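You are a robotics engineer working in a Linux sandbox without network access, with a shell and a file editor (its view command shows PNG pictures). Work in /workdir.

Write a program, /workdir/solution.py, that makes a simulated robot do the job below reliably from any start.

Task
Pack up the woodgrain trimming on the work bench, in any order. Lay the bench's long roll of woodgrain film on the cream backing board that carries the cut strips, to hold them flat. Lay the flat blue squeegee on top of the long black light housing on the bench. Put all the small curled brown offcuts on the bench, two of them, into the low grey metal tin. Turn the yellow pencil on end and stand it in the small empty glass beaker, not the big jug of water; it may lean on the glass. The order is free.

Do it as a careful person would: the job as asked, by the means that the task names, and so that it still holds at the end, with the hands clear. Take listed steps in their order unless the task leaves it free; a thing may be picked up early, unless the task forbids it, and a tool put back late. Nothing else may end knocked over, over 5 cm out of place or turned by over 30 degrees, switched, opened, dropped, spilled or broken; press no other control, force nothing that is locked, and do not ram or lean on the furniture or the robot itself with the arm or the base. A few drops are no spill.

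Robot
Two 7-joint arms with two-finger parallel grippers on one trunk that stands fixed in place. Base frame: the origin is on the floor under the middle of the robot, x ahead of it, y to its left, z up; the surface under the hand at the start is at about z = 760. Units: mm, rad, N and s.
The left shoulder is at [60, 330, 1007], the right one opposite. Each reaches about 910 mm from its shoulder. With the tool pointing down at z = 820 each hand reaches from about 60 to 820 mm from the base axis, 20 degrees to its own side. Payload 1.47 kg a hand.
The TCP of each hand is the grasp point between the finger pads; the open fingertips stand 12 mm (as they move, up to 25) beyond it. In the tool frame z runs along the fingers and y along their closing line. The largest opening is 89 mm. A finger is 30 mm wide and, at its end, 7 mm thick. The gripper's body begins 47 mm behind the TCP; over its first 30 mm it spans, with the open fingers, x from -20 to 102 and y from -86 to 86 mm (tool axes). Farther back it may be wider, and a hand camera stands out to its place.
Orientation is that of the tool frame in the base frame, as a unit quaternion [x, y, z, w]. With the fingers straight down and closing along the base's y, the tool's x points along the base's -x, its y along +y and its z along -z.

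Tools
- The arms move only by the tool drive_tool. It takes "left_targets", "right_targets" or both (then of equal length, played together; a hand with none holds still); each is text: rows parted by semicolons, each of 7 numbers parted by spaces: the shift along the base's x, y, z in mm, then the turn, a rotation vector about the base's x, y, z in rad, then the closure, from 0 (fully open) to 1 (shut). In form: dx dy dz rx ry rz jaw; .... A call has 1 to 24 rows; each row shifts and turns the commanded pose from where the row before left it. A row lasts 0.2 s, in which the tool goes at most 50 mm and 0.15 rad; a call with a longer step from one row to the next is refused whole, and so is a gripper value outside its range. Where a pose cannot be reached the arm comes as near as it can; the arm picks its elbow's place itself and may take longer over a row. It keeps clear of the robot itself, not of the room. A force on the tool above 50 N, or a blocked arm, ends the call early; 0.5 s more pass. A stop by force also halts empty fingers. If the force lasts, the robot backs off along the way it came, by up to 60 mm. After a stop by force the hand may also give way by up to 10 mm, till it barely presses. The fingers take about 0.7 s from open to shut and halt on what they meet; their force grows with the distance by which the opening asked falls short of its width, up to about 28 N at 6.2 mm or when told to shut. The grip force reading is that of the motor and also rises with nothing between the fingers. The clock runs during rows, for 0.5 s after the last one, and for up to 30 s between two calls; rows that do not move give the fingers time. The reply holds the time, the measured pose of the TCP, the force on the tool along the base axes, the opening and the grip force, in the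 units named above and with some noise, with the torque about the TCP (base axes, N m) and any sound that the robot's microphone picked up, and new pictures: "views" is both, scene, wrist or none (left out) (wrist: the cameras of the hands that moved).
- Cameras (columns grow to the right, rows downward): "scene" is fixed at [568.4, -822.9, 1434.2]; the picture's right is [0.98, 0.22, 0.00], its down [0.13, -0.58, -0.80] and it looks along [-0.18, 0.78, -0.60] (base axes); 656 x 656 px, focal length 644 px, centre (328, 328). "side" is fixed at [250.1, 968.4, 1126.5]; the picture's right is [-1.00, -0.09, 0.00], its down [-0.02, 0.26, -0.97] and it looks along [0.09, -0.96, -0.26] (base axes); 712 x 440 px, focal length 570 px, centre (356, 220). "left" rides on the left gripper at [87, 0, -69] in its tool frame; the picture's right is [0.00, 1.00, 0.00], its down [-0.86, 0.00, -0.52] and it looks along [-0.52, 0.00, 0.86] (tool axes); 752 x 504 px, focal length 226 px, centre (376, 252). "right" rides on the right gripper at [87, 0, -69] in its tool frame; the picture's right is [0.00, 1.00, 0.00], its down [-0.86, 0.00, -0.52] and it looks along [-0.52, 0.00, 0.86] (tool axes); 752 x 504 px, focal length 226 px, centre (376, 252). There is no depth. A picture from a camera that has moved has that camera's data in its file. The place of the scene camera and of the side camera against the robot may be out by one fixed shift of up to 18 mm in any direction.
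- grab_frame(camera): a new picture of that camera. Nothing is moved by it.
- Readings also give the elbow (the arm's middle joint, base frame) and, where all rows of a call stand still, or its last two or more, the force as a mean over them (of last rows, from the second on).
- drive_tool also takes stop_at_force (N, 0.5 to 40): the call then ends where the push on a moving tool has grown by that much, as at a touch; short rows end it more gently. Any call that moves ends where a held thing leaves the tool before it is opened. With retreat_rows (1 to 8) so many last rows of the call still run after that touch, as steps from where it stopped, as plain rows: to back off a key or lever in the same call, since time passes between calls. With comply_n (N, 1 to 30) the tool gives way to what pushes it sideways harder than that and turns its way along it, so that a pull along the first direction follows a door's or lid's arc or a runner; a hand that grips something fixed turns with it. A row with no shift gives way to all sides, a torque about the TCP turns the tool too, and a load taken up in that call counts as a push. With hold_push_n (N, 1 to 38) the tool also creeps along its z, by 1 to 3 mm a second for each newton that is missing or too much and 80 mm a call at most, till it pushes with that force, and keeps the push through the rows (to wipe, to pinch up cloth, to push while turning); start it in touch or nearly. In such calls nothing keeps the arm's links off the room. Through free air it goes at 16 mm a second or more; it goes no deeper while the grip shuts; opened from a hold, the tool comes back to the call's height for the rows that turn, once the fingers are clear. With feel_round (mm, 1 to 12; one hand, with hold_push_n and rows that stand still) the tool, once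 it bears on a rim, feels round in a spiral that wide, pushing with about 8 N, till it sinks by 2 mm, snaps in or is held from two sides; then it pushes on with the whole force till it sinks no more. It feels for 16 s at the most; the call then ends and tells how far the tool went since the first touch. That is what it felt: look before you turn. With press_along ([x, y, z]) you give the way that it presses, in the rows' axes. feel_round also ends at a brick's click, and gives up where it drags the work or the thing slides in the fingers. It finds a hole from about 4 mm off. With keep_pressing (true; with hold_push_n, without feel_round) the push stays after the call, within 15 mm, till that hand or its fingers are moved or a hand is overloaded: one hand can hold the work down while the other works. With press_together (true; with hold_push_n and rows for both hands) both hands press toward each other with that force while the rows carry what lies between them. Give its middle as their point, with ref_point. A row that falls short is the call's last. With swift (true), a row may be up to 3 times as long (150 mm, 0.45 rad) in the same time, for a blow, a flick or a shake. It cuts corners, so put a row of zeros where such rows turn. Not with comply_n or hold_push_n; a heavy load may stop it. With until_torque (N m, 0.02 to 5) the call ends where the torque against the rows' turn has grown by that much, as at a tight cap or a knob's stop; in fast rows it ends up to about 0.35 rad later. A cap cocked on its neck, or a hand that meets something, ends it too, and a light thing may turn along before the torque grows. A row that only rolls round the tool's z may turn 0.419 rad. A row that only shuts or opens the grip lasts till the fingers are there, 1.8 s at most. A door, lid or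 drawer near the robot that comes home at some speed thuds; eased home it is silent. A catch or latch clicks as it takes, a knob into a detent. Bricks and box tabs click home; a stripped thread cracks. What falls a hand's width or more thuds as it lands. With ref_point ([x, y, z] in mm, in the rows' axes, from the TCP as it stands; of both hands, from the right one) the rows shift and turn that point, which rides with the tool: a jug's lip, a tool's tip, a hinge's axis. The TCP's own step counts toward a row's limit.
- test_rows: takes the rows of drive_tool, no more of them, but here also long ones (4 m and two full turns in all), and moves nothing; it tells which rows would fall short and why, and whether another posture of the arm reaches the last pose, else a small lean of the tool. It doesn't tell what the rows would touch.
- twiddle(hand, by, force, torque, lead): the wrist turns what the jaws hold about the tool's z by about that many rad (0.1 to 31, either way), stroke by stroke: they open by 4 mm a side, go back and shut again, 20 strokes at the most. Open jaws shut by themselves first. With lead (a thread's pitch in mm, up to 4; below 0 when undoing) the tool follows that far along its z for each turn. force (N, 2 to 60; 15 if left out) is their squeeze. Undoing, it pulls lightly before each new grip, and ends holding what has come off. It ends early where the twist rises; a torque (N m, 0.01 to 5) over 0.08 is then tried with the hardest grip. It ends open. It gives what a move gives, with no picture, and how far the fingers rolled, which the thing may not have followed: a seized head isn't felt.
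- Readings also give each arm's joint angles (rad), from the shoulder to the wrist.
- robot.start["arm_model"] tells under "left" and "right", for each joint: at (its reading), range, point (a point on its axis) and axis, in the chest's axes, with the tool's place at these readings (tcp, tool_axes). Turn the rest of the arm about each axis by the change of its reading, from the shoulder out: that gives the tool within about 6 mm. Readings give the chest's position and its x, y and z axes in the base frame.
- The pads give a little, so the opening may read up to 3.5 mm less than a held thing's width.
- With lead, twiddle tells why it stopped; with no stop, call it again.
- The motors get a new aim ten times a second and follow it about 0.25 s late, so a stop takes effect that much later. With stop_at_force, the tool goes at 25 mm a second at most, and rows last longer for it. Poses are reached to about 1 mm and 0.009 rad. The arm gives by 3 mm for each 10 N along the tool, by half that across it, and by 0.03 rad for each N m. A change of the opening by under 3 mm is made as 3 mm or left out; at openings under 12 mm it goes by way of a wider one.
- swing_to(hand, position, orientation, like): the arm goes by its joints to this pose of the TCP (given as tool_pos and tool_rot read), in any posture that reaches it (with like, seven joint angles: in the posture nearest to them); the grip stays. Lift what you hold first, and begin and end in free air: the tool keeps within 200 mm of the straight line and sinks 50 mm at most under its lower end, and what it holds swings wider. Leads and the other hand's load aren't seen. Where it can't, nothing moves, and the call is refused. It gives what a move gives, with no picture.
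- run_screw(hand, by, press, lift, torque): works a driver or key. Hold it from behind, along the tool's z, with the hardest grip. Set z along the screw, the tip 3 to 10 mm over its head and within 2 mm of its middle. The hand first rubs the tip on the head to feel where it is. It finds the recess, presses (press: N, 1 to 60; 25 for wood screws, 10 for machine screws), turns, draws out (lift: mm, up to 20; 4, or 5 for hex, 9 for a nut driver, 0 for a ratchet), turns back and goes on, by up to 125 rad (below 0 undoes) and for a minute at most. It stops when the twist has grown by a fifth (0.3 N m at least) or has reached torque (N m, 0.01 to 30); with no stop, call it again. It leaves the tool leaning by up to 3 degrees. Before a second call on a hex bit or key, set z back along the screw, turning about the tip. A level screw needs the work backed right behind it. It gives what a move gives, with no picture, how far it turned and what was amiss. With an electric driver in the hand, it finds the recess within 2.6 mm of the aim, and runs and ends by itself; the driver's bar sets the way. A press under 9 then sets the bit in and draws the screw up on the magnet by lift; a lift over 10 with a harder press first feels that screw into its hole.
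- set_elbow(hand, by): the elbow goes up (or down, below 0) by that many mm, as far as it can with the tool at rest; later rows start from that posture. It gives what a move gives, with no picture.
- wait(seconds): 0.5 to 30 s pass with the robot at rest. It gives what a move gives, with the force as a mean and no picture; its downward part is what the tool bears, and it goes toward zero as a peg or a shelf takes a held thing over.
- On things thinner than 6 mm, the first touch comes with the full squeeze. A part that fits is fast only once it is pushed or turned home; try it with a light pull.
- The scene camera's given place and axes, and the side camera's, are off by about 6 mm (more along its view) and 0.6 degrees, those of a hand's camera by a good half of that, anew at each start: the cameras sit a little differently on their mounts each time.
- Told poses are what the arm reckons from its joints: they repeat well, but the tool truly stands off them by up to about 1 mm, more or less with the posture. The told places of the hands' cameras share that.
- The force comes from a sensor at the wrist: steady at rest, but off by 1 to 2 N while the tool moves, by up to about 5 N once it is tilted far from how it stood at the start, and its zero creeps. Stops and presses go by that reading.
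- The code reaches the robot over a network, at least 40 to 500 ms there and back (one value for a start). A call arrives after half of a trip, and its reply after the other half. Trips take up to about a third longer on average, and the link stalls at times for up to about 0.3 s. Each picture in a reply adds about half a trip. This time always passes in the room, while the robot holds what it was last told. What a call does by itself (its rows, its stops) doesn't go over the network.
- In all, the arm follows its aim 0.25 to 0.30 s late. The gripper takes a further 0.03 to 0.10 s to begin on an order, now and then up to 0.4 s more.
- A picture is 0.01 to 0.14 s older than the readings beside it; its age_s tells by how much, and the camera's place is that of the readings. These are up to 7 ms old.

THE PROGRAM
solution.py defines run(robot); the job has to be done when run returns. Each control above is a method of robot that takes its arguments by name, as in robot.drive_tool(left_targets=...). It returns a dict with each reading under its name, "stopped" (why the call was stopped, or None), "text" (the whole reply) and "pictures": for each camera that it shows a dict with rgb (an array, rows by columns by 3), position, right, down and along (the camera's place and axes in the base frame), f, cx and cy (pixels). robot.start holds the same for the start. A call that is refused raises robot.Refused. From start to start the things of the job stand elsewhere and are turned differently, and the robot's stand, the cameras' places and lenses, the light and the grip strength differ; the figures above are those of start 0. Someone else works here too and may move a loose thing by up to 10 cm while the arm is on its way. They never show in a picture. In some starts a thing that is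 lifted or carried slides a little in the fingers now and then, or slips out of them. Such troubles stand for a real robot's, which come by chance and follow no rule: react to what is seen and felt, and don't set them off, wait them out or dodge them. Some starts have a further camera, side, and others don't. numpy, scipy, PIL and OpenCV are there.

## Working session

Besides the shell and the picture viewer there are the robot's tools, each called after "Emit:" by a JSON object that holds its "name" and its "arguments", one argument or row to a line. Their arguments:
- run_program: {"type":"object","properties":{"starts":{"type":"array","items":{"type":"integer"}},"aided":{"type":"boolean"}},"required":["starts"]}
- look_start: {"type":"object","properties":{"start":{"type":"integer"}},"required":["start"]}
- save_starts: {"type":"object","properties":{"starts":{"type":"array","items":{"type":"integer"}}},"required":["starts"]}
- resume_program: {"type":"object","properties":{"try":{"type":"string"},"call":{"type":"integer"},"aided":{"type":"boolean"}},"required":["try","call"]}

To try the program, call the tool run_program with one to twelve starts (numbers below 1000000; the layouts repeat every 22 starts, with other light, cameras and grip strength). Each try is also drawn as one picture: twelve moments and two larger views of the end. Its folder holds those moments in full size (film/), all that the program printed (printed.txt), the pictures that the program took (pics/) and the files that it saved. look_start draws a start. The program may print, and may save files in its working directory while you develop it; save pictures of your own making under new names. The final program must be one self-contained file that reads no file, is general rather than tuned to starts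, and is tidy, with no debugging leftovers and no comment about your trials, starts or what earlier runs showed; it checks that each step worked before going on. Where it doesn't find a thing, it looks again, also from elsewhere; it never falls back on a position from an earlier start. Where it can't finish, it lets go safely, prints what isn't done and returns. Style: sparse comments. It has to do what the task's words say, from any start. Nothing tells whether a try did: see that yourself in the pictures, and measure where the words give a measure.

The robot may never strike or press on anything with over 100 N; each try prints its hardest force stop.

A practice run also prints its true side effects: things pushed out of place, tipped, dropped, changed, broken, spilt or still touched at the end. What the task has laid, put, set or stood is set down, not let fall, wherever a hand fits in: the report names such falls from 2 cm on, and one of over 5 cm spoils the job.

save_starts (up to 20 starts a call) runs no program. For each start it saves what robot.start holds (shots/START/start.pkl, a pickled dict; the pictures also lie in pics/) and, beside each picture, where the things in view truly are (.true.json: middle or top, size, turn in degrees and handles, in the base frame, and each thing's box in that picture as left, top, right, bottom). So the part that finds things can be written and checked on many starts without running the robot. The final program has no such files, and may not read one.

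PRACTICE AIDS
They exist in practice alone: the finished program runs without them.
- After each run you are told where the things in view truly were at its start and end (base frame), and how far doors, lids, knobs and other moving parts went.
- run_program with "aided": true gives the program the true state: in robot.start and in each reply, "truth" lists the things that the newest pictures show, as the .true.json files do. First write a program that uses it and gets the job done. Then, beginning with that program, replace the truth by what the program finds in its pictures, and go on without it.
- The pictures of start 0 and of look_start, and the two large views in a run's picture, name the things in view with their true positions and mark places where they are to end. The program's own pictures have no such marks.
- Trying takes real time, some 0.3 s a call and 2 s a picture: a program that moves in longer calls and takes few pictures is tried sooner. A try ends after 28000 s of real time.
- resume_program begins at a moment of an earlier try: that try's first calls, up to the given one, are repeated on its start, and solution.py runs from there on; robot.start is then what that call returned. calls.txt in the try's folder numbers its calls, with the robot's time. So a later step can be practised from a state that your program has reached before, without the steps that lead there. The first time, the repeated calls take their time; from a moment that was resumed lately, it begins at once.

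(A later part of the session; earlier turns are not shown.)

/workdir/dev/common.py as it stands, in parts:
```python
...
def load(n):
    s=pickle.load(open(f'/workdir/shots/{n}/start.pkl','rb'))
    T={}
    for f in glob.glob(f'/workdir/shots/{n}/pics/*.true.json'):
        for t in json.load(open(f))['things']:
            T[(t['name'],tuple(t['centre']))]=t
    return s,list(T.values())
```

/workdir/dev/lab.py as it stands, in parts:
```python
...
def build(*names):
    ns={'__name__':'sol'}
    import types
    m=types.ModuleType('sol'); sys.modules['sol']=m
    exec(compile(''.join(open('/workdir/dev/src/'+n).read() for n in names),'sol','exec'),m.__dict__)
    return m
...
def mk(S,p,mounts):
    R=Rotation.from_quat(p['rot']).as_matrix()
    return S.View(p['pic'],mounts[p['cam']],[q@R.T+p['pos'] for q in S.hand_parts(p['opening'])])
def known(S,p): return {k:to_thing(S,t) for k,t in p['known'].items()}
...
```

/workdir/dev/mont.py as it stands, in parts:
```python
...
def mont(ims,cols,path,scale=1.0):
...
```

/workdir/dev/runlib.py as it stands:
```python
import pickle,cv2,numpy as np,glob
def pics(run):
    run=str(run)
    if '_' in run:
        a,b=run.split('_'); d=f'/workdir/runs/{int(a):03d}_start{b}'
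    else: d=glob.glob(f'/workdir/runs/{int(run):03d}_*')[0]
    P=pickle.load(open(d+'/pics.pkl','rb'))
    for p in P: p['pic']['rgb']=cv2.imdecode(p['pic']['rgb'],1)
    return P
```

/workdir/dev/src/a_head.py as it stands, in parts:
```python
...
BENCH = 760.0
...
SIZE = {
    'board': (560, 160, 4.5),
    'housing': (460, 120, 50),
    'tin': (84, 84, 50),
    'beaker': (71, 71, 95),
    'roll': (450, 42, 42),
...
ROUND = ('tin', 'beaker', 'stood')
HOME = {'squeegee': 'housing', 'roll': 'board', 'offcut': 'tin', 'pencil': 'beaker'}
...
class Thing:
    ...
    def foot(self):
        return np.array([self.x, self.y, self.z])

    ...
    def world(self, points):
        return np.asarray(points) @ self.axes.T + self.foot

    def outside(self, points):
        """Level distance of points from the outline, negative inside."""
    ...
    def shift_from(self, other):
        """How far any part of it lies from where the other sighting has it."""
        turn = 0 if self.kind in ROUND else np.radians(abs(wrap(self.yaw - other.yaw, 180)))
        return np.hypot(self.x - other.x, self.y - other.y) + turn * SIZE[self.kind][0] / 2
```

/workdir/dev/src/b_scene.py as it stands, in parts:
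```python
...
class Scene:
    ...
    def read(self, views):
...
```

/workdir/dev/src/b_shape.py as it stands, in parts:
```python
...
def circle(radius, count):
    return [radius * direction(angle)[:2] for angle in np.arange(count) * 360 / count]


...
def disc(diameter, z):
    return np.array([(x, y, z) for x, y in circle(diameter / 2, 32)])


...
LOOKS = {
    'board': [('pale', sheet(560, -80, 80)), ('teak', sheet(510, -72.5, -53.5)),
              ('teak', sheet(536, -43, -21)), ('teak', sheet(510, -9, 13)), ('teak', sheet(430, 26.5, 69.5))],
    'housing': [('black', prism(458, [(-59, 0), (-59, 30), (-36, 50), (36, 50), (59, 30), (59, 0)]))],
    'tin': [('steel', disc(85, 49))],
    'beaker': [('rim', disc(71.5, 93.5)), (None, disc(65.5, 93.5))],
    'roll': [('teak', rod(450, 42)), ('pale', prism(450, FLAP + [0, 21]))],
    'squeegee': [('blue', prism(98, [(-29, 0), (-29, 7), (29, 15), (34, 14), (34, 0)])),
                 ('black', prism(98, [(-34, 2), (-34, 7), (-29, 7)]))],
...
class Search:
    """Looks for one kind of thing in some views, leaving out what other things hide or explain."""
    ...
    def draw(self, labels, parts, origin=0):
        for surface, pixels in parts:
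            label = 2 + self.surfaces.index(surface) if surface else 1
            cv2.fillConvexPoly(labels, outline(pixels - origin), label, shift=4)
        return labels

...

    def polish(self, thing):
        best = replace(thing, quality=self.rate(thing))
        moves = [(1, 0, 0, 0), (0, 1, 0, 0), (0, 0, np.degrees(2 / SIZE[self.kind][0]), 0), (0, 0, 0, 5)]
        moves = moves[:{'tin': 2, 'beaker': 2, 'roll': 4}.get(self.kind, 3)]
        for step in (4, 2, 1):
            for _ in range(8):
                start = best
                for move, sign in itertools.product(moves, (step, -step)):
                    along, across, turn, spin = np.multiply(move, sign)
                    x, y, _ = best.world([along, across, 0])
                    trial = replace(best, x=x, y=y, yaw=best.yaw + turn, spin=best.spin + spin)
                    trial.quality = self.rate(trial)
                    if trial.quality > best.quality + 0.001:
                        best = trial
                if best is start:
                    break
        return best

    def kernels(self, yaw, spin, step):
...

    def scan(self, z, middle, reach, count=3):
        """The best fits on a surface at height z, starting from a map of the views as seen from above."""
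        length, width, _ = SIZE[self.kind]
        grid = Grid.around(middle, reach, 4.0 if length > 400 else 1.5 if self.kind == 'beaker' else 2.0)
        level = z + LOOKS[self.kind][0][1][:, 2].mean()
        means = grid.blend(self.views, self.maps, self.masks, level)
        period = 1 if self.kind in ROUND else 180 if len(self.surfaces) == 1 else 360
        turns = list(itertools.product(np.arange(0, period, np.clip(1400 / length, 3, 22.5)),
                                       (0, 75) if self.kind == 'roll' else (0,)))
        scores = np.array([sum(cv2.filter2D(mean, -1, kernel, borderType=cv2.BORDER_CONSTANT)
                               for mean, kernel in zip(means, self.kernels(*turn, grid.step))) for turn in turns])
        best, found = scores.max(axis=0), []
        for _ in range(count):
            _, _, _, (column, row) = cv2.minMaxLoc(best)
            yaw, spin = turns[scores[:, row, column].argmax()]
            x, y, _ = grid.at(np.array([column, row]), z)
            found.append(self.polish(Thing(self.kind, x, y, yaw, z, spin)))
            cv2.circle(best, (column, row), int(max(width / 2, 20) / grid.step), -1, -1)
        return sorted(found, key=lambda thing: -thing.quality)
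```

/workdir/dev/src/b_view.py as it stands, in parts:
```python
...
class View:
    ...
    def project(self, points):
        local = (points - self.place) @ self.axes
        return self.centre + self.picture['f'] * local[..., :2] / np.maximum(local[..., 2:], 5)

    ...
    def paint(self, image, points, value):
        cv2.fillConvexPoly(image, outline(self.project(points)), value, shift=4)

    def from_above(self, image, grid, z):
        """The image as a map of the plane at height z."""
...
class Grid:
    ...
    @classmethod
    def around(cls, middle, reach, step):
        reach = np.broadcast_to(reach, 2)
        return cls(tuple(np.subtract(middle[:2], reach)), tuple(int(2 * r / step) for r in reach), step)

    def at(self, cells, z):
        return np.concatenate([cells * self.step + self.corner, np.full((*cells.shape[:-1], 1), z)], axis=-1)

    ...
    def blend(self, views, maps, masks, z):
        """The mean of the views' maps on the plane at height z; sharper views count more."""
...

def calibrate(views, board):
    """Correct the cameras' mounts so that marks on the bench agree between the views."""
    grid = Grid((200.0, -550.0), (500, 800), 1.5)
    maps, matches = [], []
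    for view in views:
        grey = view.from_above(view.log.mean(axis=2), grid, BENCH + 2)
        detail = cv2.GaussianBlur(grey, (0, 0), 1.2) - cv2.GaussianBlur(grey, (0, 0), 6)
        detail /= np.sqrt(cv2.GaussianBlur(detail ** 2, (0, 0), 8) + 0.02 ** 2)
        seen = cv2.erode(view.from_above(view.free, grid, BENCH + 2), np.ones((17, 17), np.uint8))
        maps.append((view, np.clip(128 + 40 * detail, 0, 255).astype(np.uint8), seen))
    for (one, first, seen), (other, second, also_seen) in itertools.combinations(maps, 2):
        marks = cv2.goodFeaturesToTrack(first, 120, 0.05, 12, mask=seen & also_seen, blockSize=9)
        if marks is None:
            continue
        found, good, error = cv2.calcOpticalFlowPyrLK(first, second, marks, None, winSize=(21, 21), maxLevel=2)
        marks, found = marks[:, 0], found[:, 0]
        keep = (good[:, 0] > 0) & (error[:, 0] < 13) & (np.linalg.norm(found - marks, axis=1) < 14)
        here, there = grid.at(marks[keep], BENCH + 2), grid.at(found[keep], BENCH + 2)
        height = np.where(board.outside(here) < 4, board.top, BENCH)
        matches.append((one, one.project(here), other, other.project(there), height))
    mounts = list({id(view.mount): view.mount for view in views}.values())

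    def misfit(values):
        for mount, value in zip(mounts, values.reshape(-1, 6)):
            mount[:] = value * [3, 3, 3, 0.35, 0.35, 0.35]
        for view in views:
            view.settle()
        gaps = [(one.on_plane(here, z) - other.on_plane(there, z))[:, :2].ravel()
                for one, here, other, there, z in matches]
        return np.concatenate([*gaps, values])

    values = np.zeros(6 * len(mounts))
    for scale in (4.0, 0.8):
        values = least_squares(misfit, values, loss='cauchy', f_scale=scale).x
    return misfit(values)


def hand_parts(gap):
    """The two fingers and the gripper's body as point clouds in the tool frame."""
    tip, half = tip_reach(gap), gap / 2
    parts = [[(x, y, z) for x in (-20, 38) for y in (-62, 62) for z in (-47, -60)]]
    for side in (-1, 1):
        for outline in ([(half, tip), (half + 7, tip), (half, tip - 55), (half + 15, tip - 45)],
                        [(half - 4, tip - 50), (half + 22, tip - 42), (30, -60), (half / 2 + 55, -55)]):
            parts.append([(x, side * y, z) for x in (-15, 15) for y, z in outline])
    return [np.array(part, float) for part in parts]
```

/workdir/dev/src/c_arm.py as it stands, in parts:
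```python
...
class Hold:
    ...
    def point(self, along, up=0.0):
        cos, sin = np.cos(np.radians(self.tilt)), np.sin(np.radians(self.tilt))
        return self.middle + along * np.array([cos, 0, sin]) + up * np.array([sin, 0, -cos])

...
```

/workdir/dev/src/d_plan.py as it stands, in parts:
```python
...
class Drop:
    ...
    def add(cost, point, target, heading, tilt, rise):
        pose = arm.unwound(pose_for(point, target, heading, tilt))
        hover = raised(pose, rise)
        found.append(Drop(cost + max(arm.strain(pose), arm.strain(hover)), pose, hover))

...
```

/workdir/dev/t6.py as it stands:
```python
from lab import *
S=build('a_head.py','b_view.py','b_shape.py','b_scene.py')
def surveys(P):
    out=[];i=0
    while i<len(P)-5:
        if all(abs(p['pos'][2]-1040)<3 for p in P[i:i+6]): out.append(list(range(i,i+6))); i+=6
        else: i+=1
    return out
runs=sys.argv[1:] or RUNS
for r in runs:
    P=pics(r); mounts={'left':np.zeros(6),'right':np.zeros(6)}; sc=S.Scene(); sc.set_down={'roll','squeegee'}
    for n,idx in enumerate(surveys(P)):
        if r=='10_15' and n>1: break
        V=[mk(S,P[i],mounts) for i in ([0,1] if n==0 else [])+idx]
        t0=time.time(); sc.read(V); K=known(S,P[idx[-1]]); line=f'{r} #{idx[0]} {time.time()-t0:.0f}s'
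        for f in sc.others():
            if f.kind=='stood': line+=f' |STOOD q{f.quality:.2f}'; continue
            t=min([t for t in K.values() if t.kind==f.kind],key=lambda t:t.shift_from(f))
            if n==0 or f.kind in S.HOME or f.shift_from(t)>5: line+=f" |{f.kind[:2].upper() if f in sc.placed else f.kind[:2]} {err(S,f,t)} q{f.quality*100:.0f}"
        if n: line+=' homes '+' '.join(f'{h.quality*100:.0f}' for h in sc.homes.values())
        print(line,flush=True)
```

View /workdir/dev/m0.jpg

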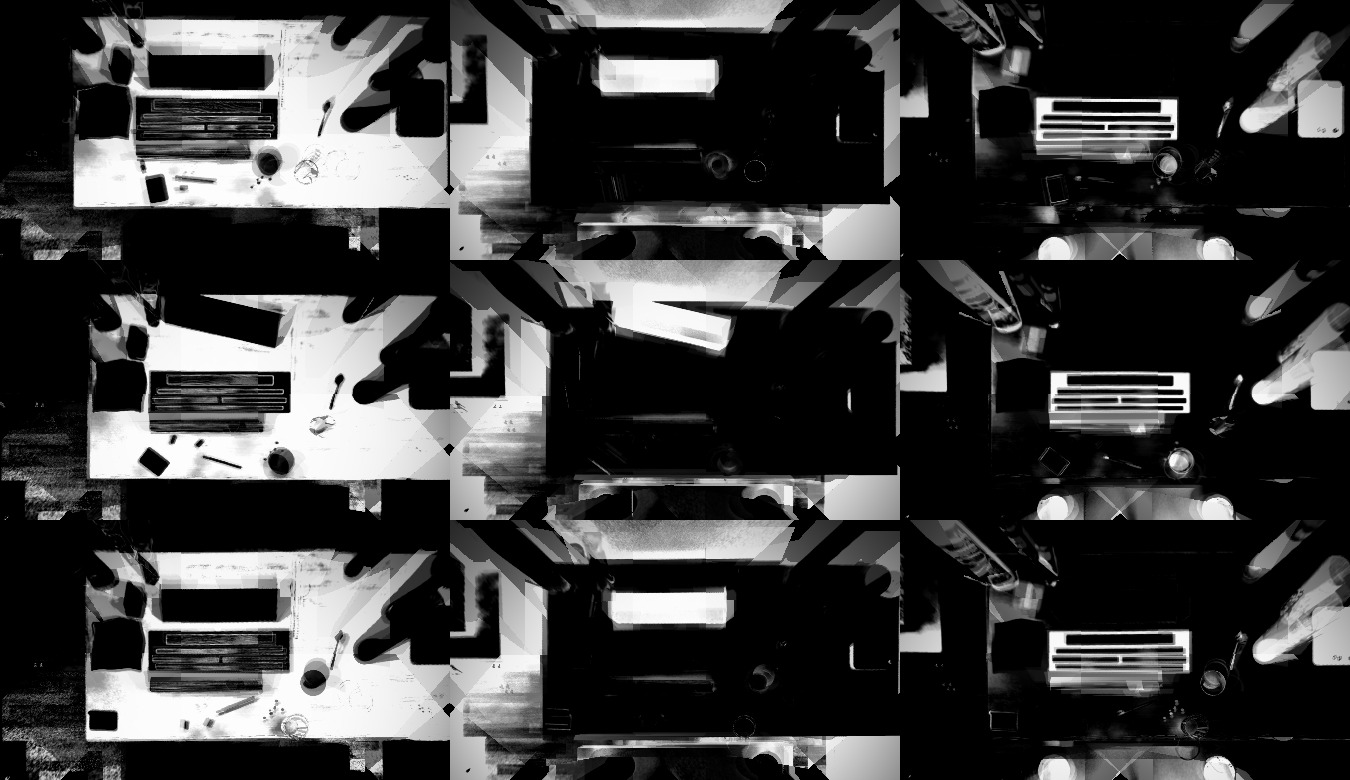

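```bash
cd /workdir/dev && cat > t8.py <<'E'
from lab import *
S=build('a_head.py','b_view.py','b_shape.py','b_scene.py')
ims=[]
r='9_11'
P=pics(r); mounts={'left':np.zeros(6),'right':np.zeros(6)}
print(pickle.load(open(f'/tmp/mount_{r}.pkl','rb')))
K={t.kind:t for t in known(S,P[7]).values()}
for i in (3,6):
    v=mk(S,P[i],mounts)
    ims+= [draw(S,v,[K['board']]), np.uint8(255*v.shows['pale']),np.uint8(255*v.shows['teak'])]
mont(ims,3,'m0.jpg',0.66)
E
python t8.py
```

```text
{'left': array([ 2.59595334, -1.05092384,  7.6543911 , -0.41324984, -0.13219799,
        0.19645369]), 'right': array([ 0.15248916, -3.8764264 ,  0.60618912,  0.40587819, -0.29124157,
        0.32253098])}
```

View /workdir/dev/m0.jpg

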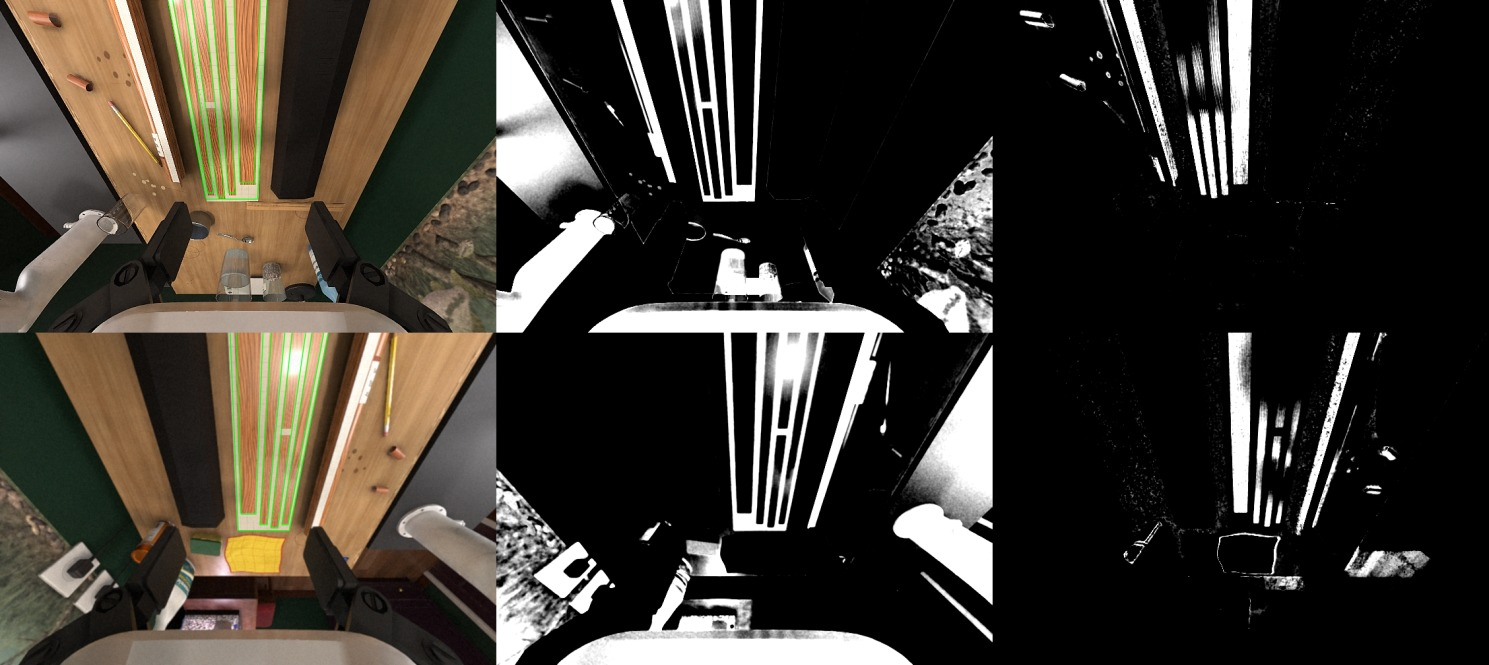

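```bash
cd /workdir/dev/src && python - <<'E'
import re
s=open('b_view.py').read()
s=s.replace('''def calibrate(views, board):''','''def calibrate(views, board=None):''')
s=s.replace('''        height = np.where(board.outside(here) < 4, board.top, BENCH)
''','''        height = np.where(board.outside(here) < 4, board.top, BENCH) if board else BENCH + 2
''')
s=s.replace('''    return misfit(values)

''','''    misfit(values)

''')
s=s.replace("""        for outline in ([(half, tip), (half + 7, tip), (half, tip - 55), (half + 15, tip - 45)],
                        [(half - 4, tip - 50), (half + 22, tip - 42), (30, -60), (half / 2 + 55, -55)]):
            parts.append([(x, side * y, z) for x in (-15, 15) for y, z in outline])""",
"""        for section in ([(half, tip), (half + 7, tip), (half, tip - 55), (half + 15, tip - 45)],
                        [(half - 4, tip - 50), (half + 22, tip - 42), (30, -60), (half / 2 + 55, -55)]):
            parts.append([(x, side * y, z) for x in (-15, 15) for y, z in section])""")
open('b_view.py','w').write(s)

s=open('b_shape.py').read()
s=s.replace('''    def polish(self, thing):''','''    def sees(self, thing):
        """The share of the thing's length that some view has in sight."""
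        points = thing.world(LOOKS[self.kind][0][1])
        half = len(points) // 2
        line = np.linspace(points[:half].mean(axis=0), points[half:].mean(axis=0), 10)
        seen = False
        for view, mask in zip(self.views, self.masks):
            column, row = np.clip(view.project(line) + 1, 0, np.add(mask.shape[::-1], 1)).astype(int).T
            seen = seen | (np.pad(mask, 1)[row, column] > 0)
        return np.mean(seen)

    def polish(self, thing):''')
s=s.replace('''    def scan(self, z, middle, reach, count=3):''','''    def scan(self, z, middle, reach, bench, count=3):''')
s=s.replace('''        best, found = scores.max(axis=0), []
''','''        best, found = scores.max(axis=0), []
        best[bench.outside(grid.points(z)) > -10] = -1
''')
open('b_shape.py','w').write(s)
E
grep -n "def outside" -A8 a_head.py
```

```text
120:    def outside(self, points):
121-        """Level distance of points from the outline, negative inside."""
122-        length, width, _ = BULK[self.kind]
123-        flat = np.abs(self.local(points)[..., :2])
124-        if self.kind in ROUND:
125-            return np.linalg.norm(flat, axis=-1) - length / 2
126-        over = flat - [length / 2, width / 2]
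127-        return np.linalg.norm(np.maximum(over, 0), axis=-1) + np.minimum(over.max(axis=-1), 0)
128-
```

```bash
cd /workdir/dev/src && python - <<'E'
s=open('b_shape.py').read()
a=s.index('    def scan(self')
s=s[:a]+'''    def scan(self, z, low, high, count=3):
        """The best fits on a surface at height z whose middles lie between two corners."""
        length, width, _ = SIZE[self.kind]
        step = 4.0 if length > 400 else 1.5 if self.kind == 'beaker' else 2.0
        border = int((length / 2 + 20) / step)
        grid = Grid.over(low[:2] - border * step, high[:2] + border * step, step)
        means = grid.blend(self.views, self.maps, self.masks, z + LOOKS[self.kind][0][1][:, 2].mean())
        period = 1 if self.kind in ROUND else 180 if len(self.surfaces) == 1 else 360
        turns = list(itertools.product(np.arange(0, period, np.clip(1400 / length, 3, 22.5)),
                                       (0, 75) if self.kind == 'roll' else (0,)))
        scores = np.array([sum(cv2.filter2D(mean, -1, kernel)[border:-border, border:-border]
                               for mean, kernel in zip(means, self.kernels(*turn, step))) for turn in turns])
        best, found = scores.max(axis=0), []
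        for _ in range(count):
            _, _, _, (column, row) = cv2.minMaxLoc(best)
            yaw, spin = turns[scores[:, row, column].argmax()]
            x, y, _ = grid.at(np.array([column, row]) + border, z)
            found.append(Thing(self.kind, x, y, yaw, z, spin))
            cv2.circle(best, (column, row), int(max(width / 2, 20) / step), -1, -1)
        return found
'''
open('b_shape.py','w').write(s)
s=open('b_view.py').read()
s=s.replace('''    def around(cls, middle, reach, step):
        reach = np.broadcast_to(reach, 2)
        return cls(tuple(np.subtract(middle[:2], reach)), tuple(int(2 * r / step) for r in reach), step)
''','''    def over(cls, low, high, step):
        return cls(tuple(low[:2]), tuple(int((high[axis] - low[axis]) / step) + 1 for axis in (0, 1)), step)
''')
s=s.replace("grid = Grid((200.0, -550.0), (500, 800), 1.5)","grid = Grid.over((200, -550), (950, 650), 1.5)")
open('b_view.py','w').write(s)
E
cat > b_scene.py <<'E'


# The least quality of fit that counts as a sighting.
SURE = {'board': 0.25, 'housing': 0.45, 'tin': 0.4, 'beaker': 0.2, 'roll': 0.17, 'squeegee': 0.4,
        'offcut': 0.3, 'pencil': 0.35, 'stood': 0.25}
WORKSPACE = Grid.over((120, -640), (980, 760), 5.0)


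class Scene:
    """What is known of the bench: the homes, the things still loose and those put away."""

    def __init__(self):
        self.homes, self.loose, self.placed = {}, [], []
        self.set_down = set()
        self.in_tin = 0.0
        self.bench = self.bare = None

    def others(self, *left_out):
        things = [*self.homes.values(), *self.loose, *self.placed]
        return [thing for thing in things if all(thing is not other for other in left_out)]

    def search(self, kind, views, *left_out):
        hiders = [thing for thing in self.others(*left_out)
                  if thing.kind in ('tin', 'roll', 'squeegee', 'offcut')]
        return Search(kind, views, hiders, self.homes.get('board'))

    def support(self, thing):
        under = [home.top for home in (self.homes.get('board'), self.homes.get('housing'))
                 if home and thing.kind in HOME and home.outside(thing.foot) < 0]
        return max(under, default=BENCH)

    def find(self, search, guess=None, reach=np.inf):
        """The best sighting on the bench, or None; one at the guessed place is preferred."""
        kind, middle = search.kind, guess.foot[:2] if guess else 0
        found = search.scan(BENCH, *np.clip([middle - reach, middle + reach], *self.bench))
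        if kind == 'squeegee':
            housing = self.homes['housing']
            found += search.scan(housing.top, housing.foot - 230, housing.foot + 230, 1)
        found = [search.polish(replace(thing, z=self.support(thing))) for thing in found]
        kept = search.polish(guess) if guess else None
        found = [thing for thing in (*found, kept) if thing and search.sees(thing) > 0.25]
        best = max(found, key=lambda thing: thing.quality * (1.25 if thing is kept else 1), default=None)
        if best and kind == 'squeegee':
            best = max(best, search.polish(replace(best, yaw=best.yaw + 180)), key=lambda thing: thing.quality)
        return best if best and best.quality > SURE[kind] else None

    def at_home(self, thing):
        home = self.homes[HOME[thing.kind]]
        if thing.kind == 'roll':
            return home.outside(thing.world([(-215, 0, 0), (215, 0, 0)])).max() < -20
        return thing.kind == 'squeegee' and home.outside(thing.foot) < -32

    def file(self, thing):
        done = thing.kind in self.set_down and self.at_home(thing)
        (self.placed if done else self.loose).append(thing)

    def map_bench(self, views):
        wood = WORKSPACE.blend(views, [view.shows['wood'] for view in views], [view.free for view in views], BENCH)[0]
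        room = cv2.distanceTransform(np.uint8(cv2.medianBlur(wood, 5) > 0.5), cv2.DIST_L2, 3) * WORKSPACE.step
        _, labels, stats, _ = cv2.connectedComponentsWithStats(np.uint8(room > 10))
        top = WORKSPACE.points(BENCH)[labels == 1 + stats[1:, cv2.CC_STAT_AREA].argmax(), :2]
        self.bench = top.min(axis=0), top.max(axis=0)
        self.bare = WORKSPACE.points(BENCH)[::6, ::6][room[::6, ::6] > 70]

    def read(self, views):
        known = {thing.kind: thing for thing in self.others() if thing.kind != 'offcut'}
        self.homes, self.loose, self.placed = {}, [], []
        fresh = not any(view.mount.any() for view in views)
        if fresh:
            calibrate(views)
        self.map_bench(views)
        for kind in ('board', 'housing', 'tin', 'beaker'):
            home = self.find(self.search(kind, views), known.get(kind))
            if home is None:
                return
            if kind == 'board' and fresh:
                calibrate(views, home)
                home = self.search(kind, views).polish(home)
            self.homes[kind] = home
        for kind in ('squeegee', 'roll', 'pencil', 'offcut', 'offcut'):
            thing = self.find_stood(views) if kind == 'pencil' else None
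            if thing:
                self.placed.append(thing)
            elif thing := self.find(self.search(kind, views), known.get(kind)):
                self.file(thing)

    def find_stood(self, views):
        beaker, search = self.homes['beaker'], self.search('stood', views)
        leans = [Thing('stood', beaker.x, beaker.y, yaw) for yaw in range(0, 360, 6)]
        best = search.polish(max(leans, key=search.rate))
        return best if best.quality > SURE['stood'] else None

    def follow(self, thing, view):
        """Note where the thing is now; returns how far it has shifted, or None if it is not seen."""
        seen = self.find(self.search(thing.kind, [view], thing), thing, 130)
        if seen is None:
            return None
        shift = seen.shift_from(thing)
        vars(thing).update(vars(seen))
        return shift

    def look_into_tin(self, view):
        """Measure the brown in the tin, in offcuts."""
        tin, opening = self.homes['tin'], np.zeros_like(view.free)
        self.follow(tin, view)
        view.paint(opening, tin.world(disc(78, 50)), 1)
        floor = view.from_above(view.shows['warm'] * opening, Grid.over(tin.foot - 45, tin.foot + 45, 1.0), BENCH + 14)
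        self.in_tin = floor.sum() / np.prod(SIZE['offcut'][:2])

    def spots(self):
        """Bare places on the bench in front of the robot, where one hand can leave a thing for the other."""
        free = [point for point in self.bare if min(thing.outside(point) for thing in self.others()) > 70]
        free.sort(key=lambda point: np.hypot(point[0] - 350, point[1]))
        return [Thing('spot', x, y) for x, y, _ in free[:1]]
E
cd .. && sed -i "s/if n: line+=' homes '/if n==0: line+=f' bench{np.round(sc.bench).astype(int).tolist()}'\n        if n: line+=' homes '/" t6.py && (python t6.py 8_2 8_17 9_0 9_1 9_4 9_6 9_7 9_9 9_10 9_11 > /tmp/a.txt 2>&1 & python t6.py 9_12 9_14 10_14 10_3 10_15 10_16 10_18 10_20 10_21 > /tmp/b.txt 2>&1; wait); cat /tmp/a.txt /tmp/b.txt
```

```text
Traceback (most recent call last):
  File "/workdir/dev/t6.py", line 15, in <module>
    t0=time.time(); sc.read(V); K=known(S,P[idx[-1]]); line=f'{r} #{idx[0]} {time.time()-t0:.0f}s'
                    ~~~~~~~^^^
  File "sol", line 534, in read
  File "sol", line 496, in find
  File "sol", line 447, in scan
IndexError: invalid index to scalar variable.
Traceback (most recent call last):
  File "/workdir/dev/t6.py", line 15, in <module>
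    t0=time.time(); sc.read(V); K=known(S,P[idx[-1]]); line=f'{r} #{idx[0]} {time.time()-t0:.0f}s'
                    ~~~~~~~^^^
  File "sol", line 534, in read
  File "sol", line 496, in find
  File "sol", line 447, in scan
IndexError: invalid index to scalar variable.
```

```bash
cd /workdir/dev && sed -i 's/guess.foot\[:2\] if guess else 0/guess.foot[:2] if guess else np.zeros(2)/' src/b_scene.py && (python t6.py 8_2 8_17 9_0 9_1 9_4 9_6 9_7 9_9 9_10 9_11 > /tmp/a.txt 2>&1 & python t6.py 9_12 9_14 10_14 10_3 10_15 10_16 10_18 10_20 10_21 > /tmp/b.txt 2>&1; wait); cat /tmp/a.txt /tmp/b.txt
```

```text
8_2 #2 13s |bo 1,0,0 q58 |ho -1,1,0 q78 |ti 1,-1,0 q92 |be 2,-0,0 q52 |sq 1,-2,0 q89 |ro 767,208,22 q59 |pe 4,-1,-0 q78 |of -1,0,2 q76 |of 1,-1,3 q72 bench[[200, -640], [935, 590]]
8_2 #38 7s |ro 715,77,22 q63 |SQ -2,6,-1 q90 |STOOD q0.68 homes 55 66 64 50
8_17 #2 14s |bo 0,-0,0 q58 |ho -1,-1,-0 q95 |ti 0,0,0 q92 |be 2,1,0 q53 |sq 0,-0,-1 q85 |ro -2,1,-0 q67 |pe 9,-0,-0 q82 |of -1,0,0 q79 |of 0,-0,0 q77 bench[[260, -640], [980, 590]]
8_17 #38 8s |of -427,679,48 q38 |of -516,558,-47 q31 |SQ 2,8,2 q90 |RO 6,3,0 q43 |STOOD q0.79 homes 55 82 69 44
9_0 #2 12s |bo -1,-1,-0 q68 |ho -0,-0,-0 q94 |ti 0,-2,0 q91 |be 1,1,0 q56 |sq -1,-1,0 q86 |ro -777,-276,27 q58 |pe 8,-1,0 q71 |of -1,1,-1 q76 |of -0,-0,1 q73 bench[[200, -640], [935, 590]]
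9_0 #41 9s |ro -713,-69,22 q63 |SQ -2,8,-0 q93 |STOOD q0.85 homes 64 82 59 55
9_1 #2 13s |bo 0,0,0 q54 |ho -0,1,-0 q88 |ti -1,-1,0 q91 |be 3,1,0 q62 |sq 1,1,-0 q87 |ro 770,211,22 q57 |pe 4,0,-0 q81 |of 0,0,-2 q73 |of 0,-0,-0 q67 bench[[200, -640], [935, 590]]
9_1 #41 9s |ro 722,93,20 q86 |of 226,870,9 q37 |SQ -1,8,-1 q91 |STOOD q0.83 homes 52 79 68 55
9_4 #2 14s |bo -0,-1,0 q51 |ho -2,0,0 q90 |ti 1,-0,0 q80 |be 0,-0,0 q51 |sq -2,8,1 q83 |ro 741,184,14 q53 |pe 7,0,0 q80 |of 0,0,0 q79 |of -0,1,-1 q65 bench[[255, -640], [980, 590]]
9_4 #41 8s |ro 689,64,15 q52 |of -628,347,-3 q36 |of -361,-686,1 q31 |SQ -2,8,0 q91 |STOOD q0.81 homes 50 81 56 42
9_6 #2 12s |bo -0,-1,0 q53 |ho -0,-0,-0 q92 |ti 1,1,0 q92 |be 0,0,0 q61 |sq -1,1,-0 q84 |ro -0,-1,0 q63 |pe 4,-1,1 q78 |of 0,1,-3 q72 |of -1,-1,-4 q69 bench[[255, -640], [980, 640]]
9_6 #38 9s |of -765,-102,-67 q38 |of -477,16,-63 q35 |SQ -1,8,0 q91 |RO 0,-2,-0 q40 |STOOD q0.86 homes 49 81 73 56
9_7 #2 12s |bo -1,0,0 q53 |ho -0,0,-0 q74 |ti 1,0,0 q85 |be 4,-0,0 q54 |sq -1,1,-0 q85 |ro 764,207,22 q59 |pe 8,1,0 q81 |of -0,1,-1 q79 |of 0,0,2 q77 bench[[190, -640], [935, 590]]
9_7 #38 8s |ro 716,63,21 q63 |SQ -2,8,-0 q91 |STOOD q0.77 homes 58 60 53 53
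9_9 #2 17s |bo 0,0,0 q55 |ho -1,0,1 q89 |ti 0,1,0 q91 |be 1,0,0 q59 |sq -0,1,0 q84 |ro 773,184,14 q61 |pe 6,-0,1 q82 |of -1,1,2 q77 |of 1,1,1 q76 bench[[205, -640], [935, 590]]
9_9 #38 10s |ro 726,40,14 q71 |of 352,-703,23 q31 |SQ -3,1,-0 q92 |STOOD q0.68 homes 58 79 69 51
9_10 #2 12s |bo 0,0,0 q53 |ho -1,3,-0 q95 |ti -0,-1,0 q93 |be 1,0,0 q50 |sq -0,-1,0 q87 |ro -0,0,0 q68 |pe 5,-1,0 q83 |of 0,-1,1 q76 |of 0,0,4 q74 bench[[205, -640], [935, 640]]
9_10 #23 11s |ro 737,-9,10 q39 |pe 5,-1,0 q80 |of -2,-1,2 q75 |of 0,-1,0 q70 |SQ -0,7,1 q93 homes 53 82 94 59
9_10 #47 10s |ro 738,-4,11 q40 |SQ -0,-0,1 q92 |STOOD q0.77 homes 53 82 69 55
9_11 #2 12s |bo 0,0,0 q54 |ho -0,-0,0 q94 |ti -1,-0,0 q92 |be 1,-0,0 q58 |sq -0,0,0 q85 |ro 766,211,22 q60 |pe 6,0,0 q78 |of 0,-1,0 q79 |of 0,0,-1 q79 bench[[205, -640], [930, 590]]
9_11 #41 13s |ro 716,74,20 q66 |SQ 0,8,-1 q93 |STOOD q0.79 homes 56 81 63 58
9_12 #2 12s |bo 1,-1,0 q69 |ho -2,-1,1 q94 |ti -0,-2,0 q76 |be 3,-0,0 q49 |sq 3,3,0 q85 |ro -891,-141,17 q59 |pe 6,-2,1 q69 |of 0,4,2 q73 |of 3,0,1 q71 bench[[195, -640], [940, 585]]
9_12 #38 8s |ro -715,-71,21 q68 |of -311,-727,22 q32 |SQ -3,8,0 q92 |STOOD q0.72 homes 63 83 51 47
9_14 #2 14s |bo 1,1,0 q56 |ho 1,1,-0 q87 |ti -1,-0,0 q92 |be 2,1,0 q64 |sq -0,-1,1 q87 |ro 766,211,22 q60 |pe 5,1,0 q75 |of -1,0,0 q78 |of -1,-1,2 q74 bench[[200, -640], [935, 590]]
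9_14 #29 12s |ro 714,76,22 q67 |pe 7,1,0 q75 |of 1,1,2 q64 |SQ -2,6,0 q91 homes 56 77 82 57
9_14 #44 10s |ro 716,77,22 q67 |pe 5,1,-0 q74 |of 542,-606,57 q36 |SQ -3,6,0 q91 homes 56 77 79 58
9_14 #56 8s |ro 717,80,21 q67 |SQ -2,6,0 q91 |STOOD q0.85 homes 56 77 78 55
10_14 #2 14s |bo 0,1,0 q56 |ho 1,1,-0 q87 |ti -1,-0,0 q92 |be 1,1,0 q64 |sq -0,-1,1 q87 |ro 764,208,21 q60 |pe 6,1,0 q74 |of -1,0,0 q78 |of 0,-0,2 q73 bench[[200, -640], [935, 590]]
10_14 #11 13s |sq -1,0,1 q81 |ro 769,209,21 q68 |pe 4,1,0 q75 |of -2,0,0 q77 |of -1,-2,2 q72 homes 61 87 93 57
10_14 #50 8s |ro 719,74,20 q68 |SQ -1,-0,0 q91 |STOOD q0.83 homes 56 76 73 58
10_3 #2 12s |bo 0,0,0 q72 |ho -1,1,0 q94 |ti -0,-1,0 q92 |be 1,0,0 q60 |sq -1,1,-1 q85 |ro -0,-1,0 q73 |pe 5,0,0 q79 |of -1,-0,1 q81 |of 1,1,2 q74 bench[[205, -640], [935, 590]]
10_3 #17 10s |ro -1,4,0 q69 |pe 4,0,0 q77 |of -1,-1,1 q78 |of -0,1,-2 q73 |SQ -2,9,0 q93 homes 71 80 93 58
10_3 #47 8s |ro -705,-79,26 q64 |SQ -3,9,0 q92 |STOOD q0.85 homes 66 81 47 55
10_15 #2 12s |bo -2,-1,0 q52 |ho -2,0,-0 q88 |ti -1,-2,0 q92 |be 2,-1,0 q43 |sq -0,0,-0 q83 |ro -0,-0,0 q62 |pe 4,1,-0 q78 |of -0,1,1 q78 |of -1,-0,1 q72 bench[[250, -640], [980, 590]]
10_15 #23 9s |ho -4,0,-0 q74 |ro 694,60,10 q51 |pe 6,1,-0 q81 |of -1,-0,3 q75 |of -1,0,1 q72 |SQ 3,8,1 q90 homes 53 74 93 39
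10_16 #2 16s |bo -1,0,0 q70 |ho 0,-0,0 q95 |ti 0,0,0 q93 |be 2,-1,0 q63 |sq 0,-1,1 q82 |ro 1,-1,-1 q73 |pe 6,-0,-0 q79 |of 1,-0,-0 q73 |of 0,1,0 q73 bench[[200, -640], [935, 590]]
10_16 #17 9s |ro -839,-180,26 q73 |pe 6,-0,-0 q83 |of 1,-1,-0 q79 |of 1,-0,-3 q66 |SQ 2,-1,1 q93 homes 65 82 93 54
10_16 #47 9s |ro -706,-88,27 q75 |of 624,253,-54 q41 |SQ 2,-1,0 q94 |STOOD q0.82 homes 70 81 69 55
10_18 #2 13s |bo 1,-1,0 q49 |ho 1,2,1 q76 |ti 1,1,0 q89 |be 3,-1,0 q45 |sq 1,-1,0 q84 |ro 770,203,20 q59 |pe 4,-1,-0 q73 |of 0,1,1 q80 |of -1,1,-0 q80 bench[[200, -640], [935, 590]]
10_18 #38 9s |ro 720,73,20 q71 |of 307,-670,-72 q37 |SQ -2,1,-1 q89 |STOOD q0.84 homes 50 66 57 47
10_20 #2 12s |bo 0,-0,0 q57 |ho -0,-0,0 q95 |ti 0,0,0 q91 |be 3,-1,0 q61 |sq -1,1,-1 q87 |ro -0,0,0 q68 |pe 9,0,0 q73 |of 1,1,-2 q78 |of 1,-0,-2 q77 bench[[205, -640], [935, 585]]
10_20 #41 8s |ro 709,83,27 q61 |SQ -2,10,-1 q93 |STOOD q0.75 homes 55 81 50 57
10_21 #2 17s |bo -1,0,0 q55 |ho -1,-1,0 q84 |ti 1,0,0 q93 |be 1,-0,0 q62 |sq -1,-0,0 q81 |ro -0,0,0 q65 |pe 5,-0,0 q72 |of 1,2,-1 q78 |of 1,1,2 q77 bench[[250, -640], [980, 590]]
10_21 #38 9s |of 309,832,-17 q39 |of 155,831,77 q31 |SQ 2,7,0 q92 |RO 2,2,-0 q43 |STOOD q0.79 homes 54 76 58 58
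```

```bash
cd /workdir/dev && cat > t8.py <<'E'
from lab import *
S=build('a_head.py','b_view.py','b_shape.py','b_scene.py')
ims=[]
r='9_1'
P=pics(r); mounts={'left':np.zeros(6),'right':np.zeros(6)}
V=[mk(S,P[i],mounts) for i in range(8)]
sc=S.Scene(); sc.read(V)
t=[t for t in sc.loose if t.kind=='roll'][0]; print(t)
for v in V[1:5]:
    ims+= [draw(S,v,[t])]
mont(ims,2,'m0.jpg',0.8)
E
python t8.py
```

```text
Thing(kind='roll', x=np.float64(620.2424840140152), y=np.float64(-649.5348637178736), yaw=np.float64(112.0), z=760.0, spin=np.float64(30.0), quality=np.float64(0.5744811601215378))
```

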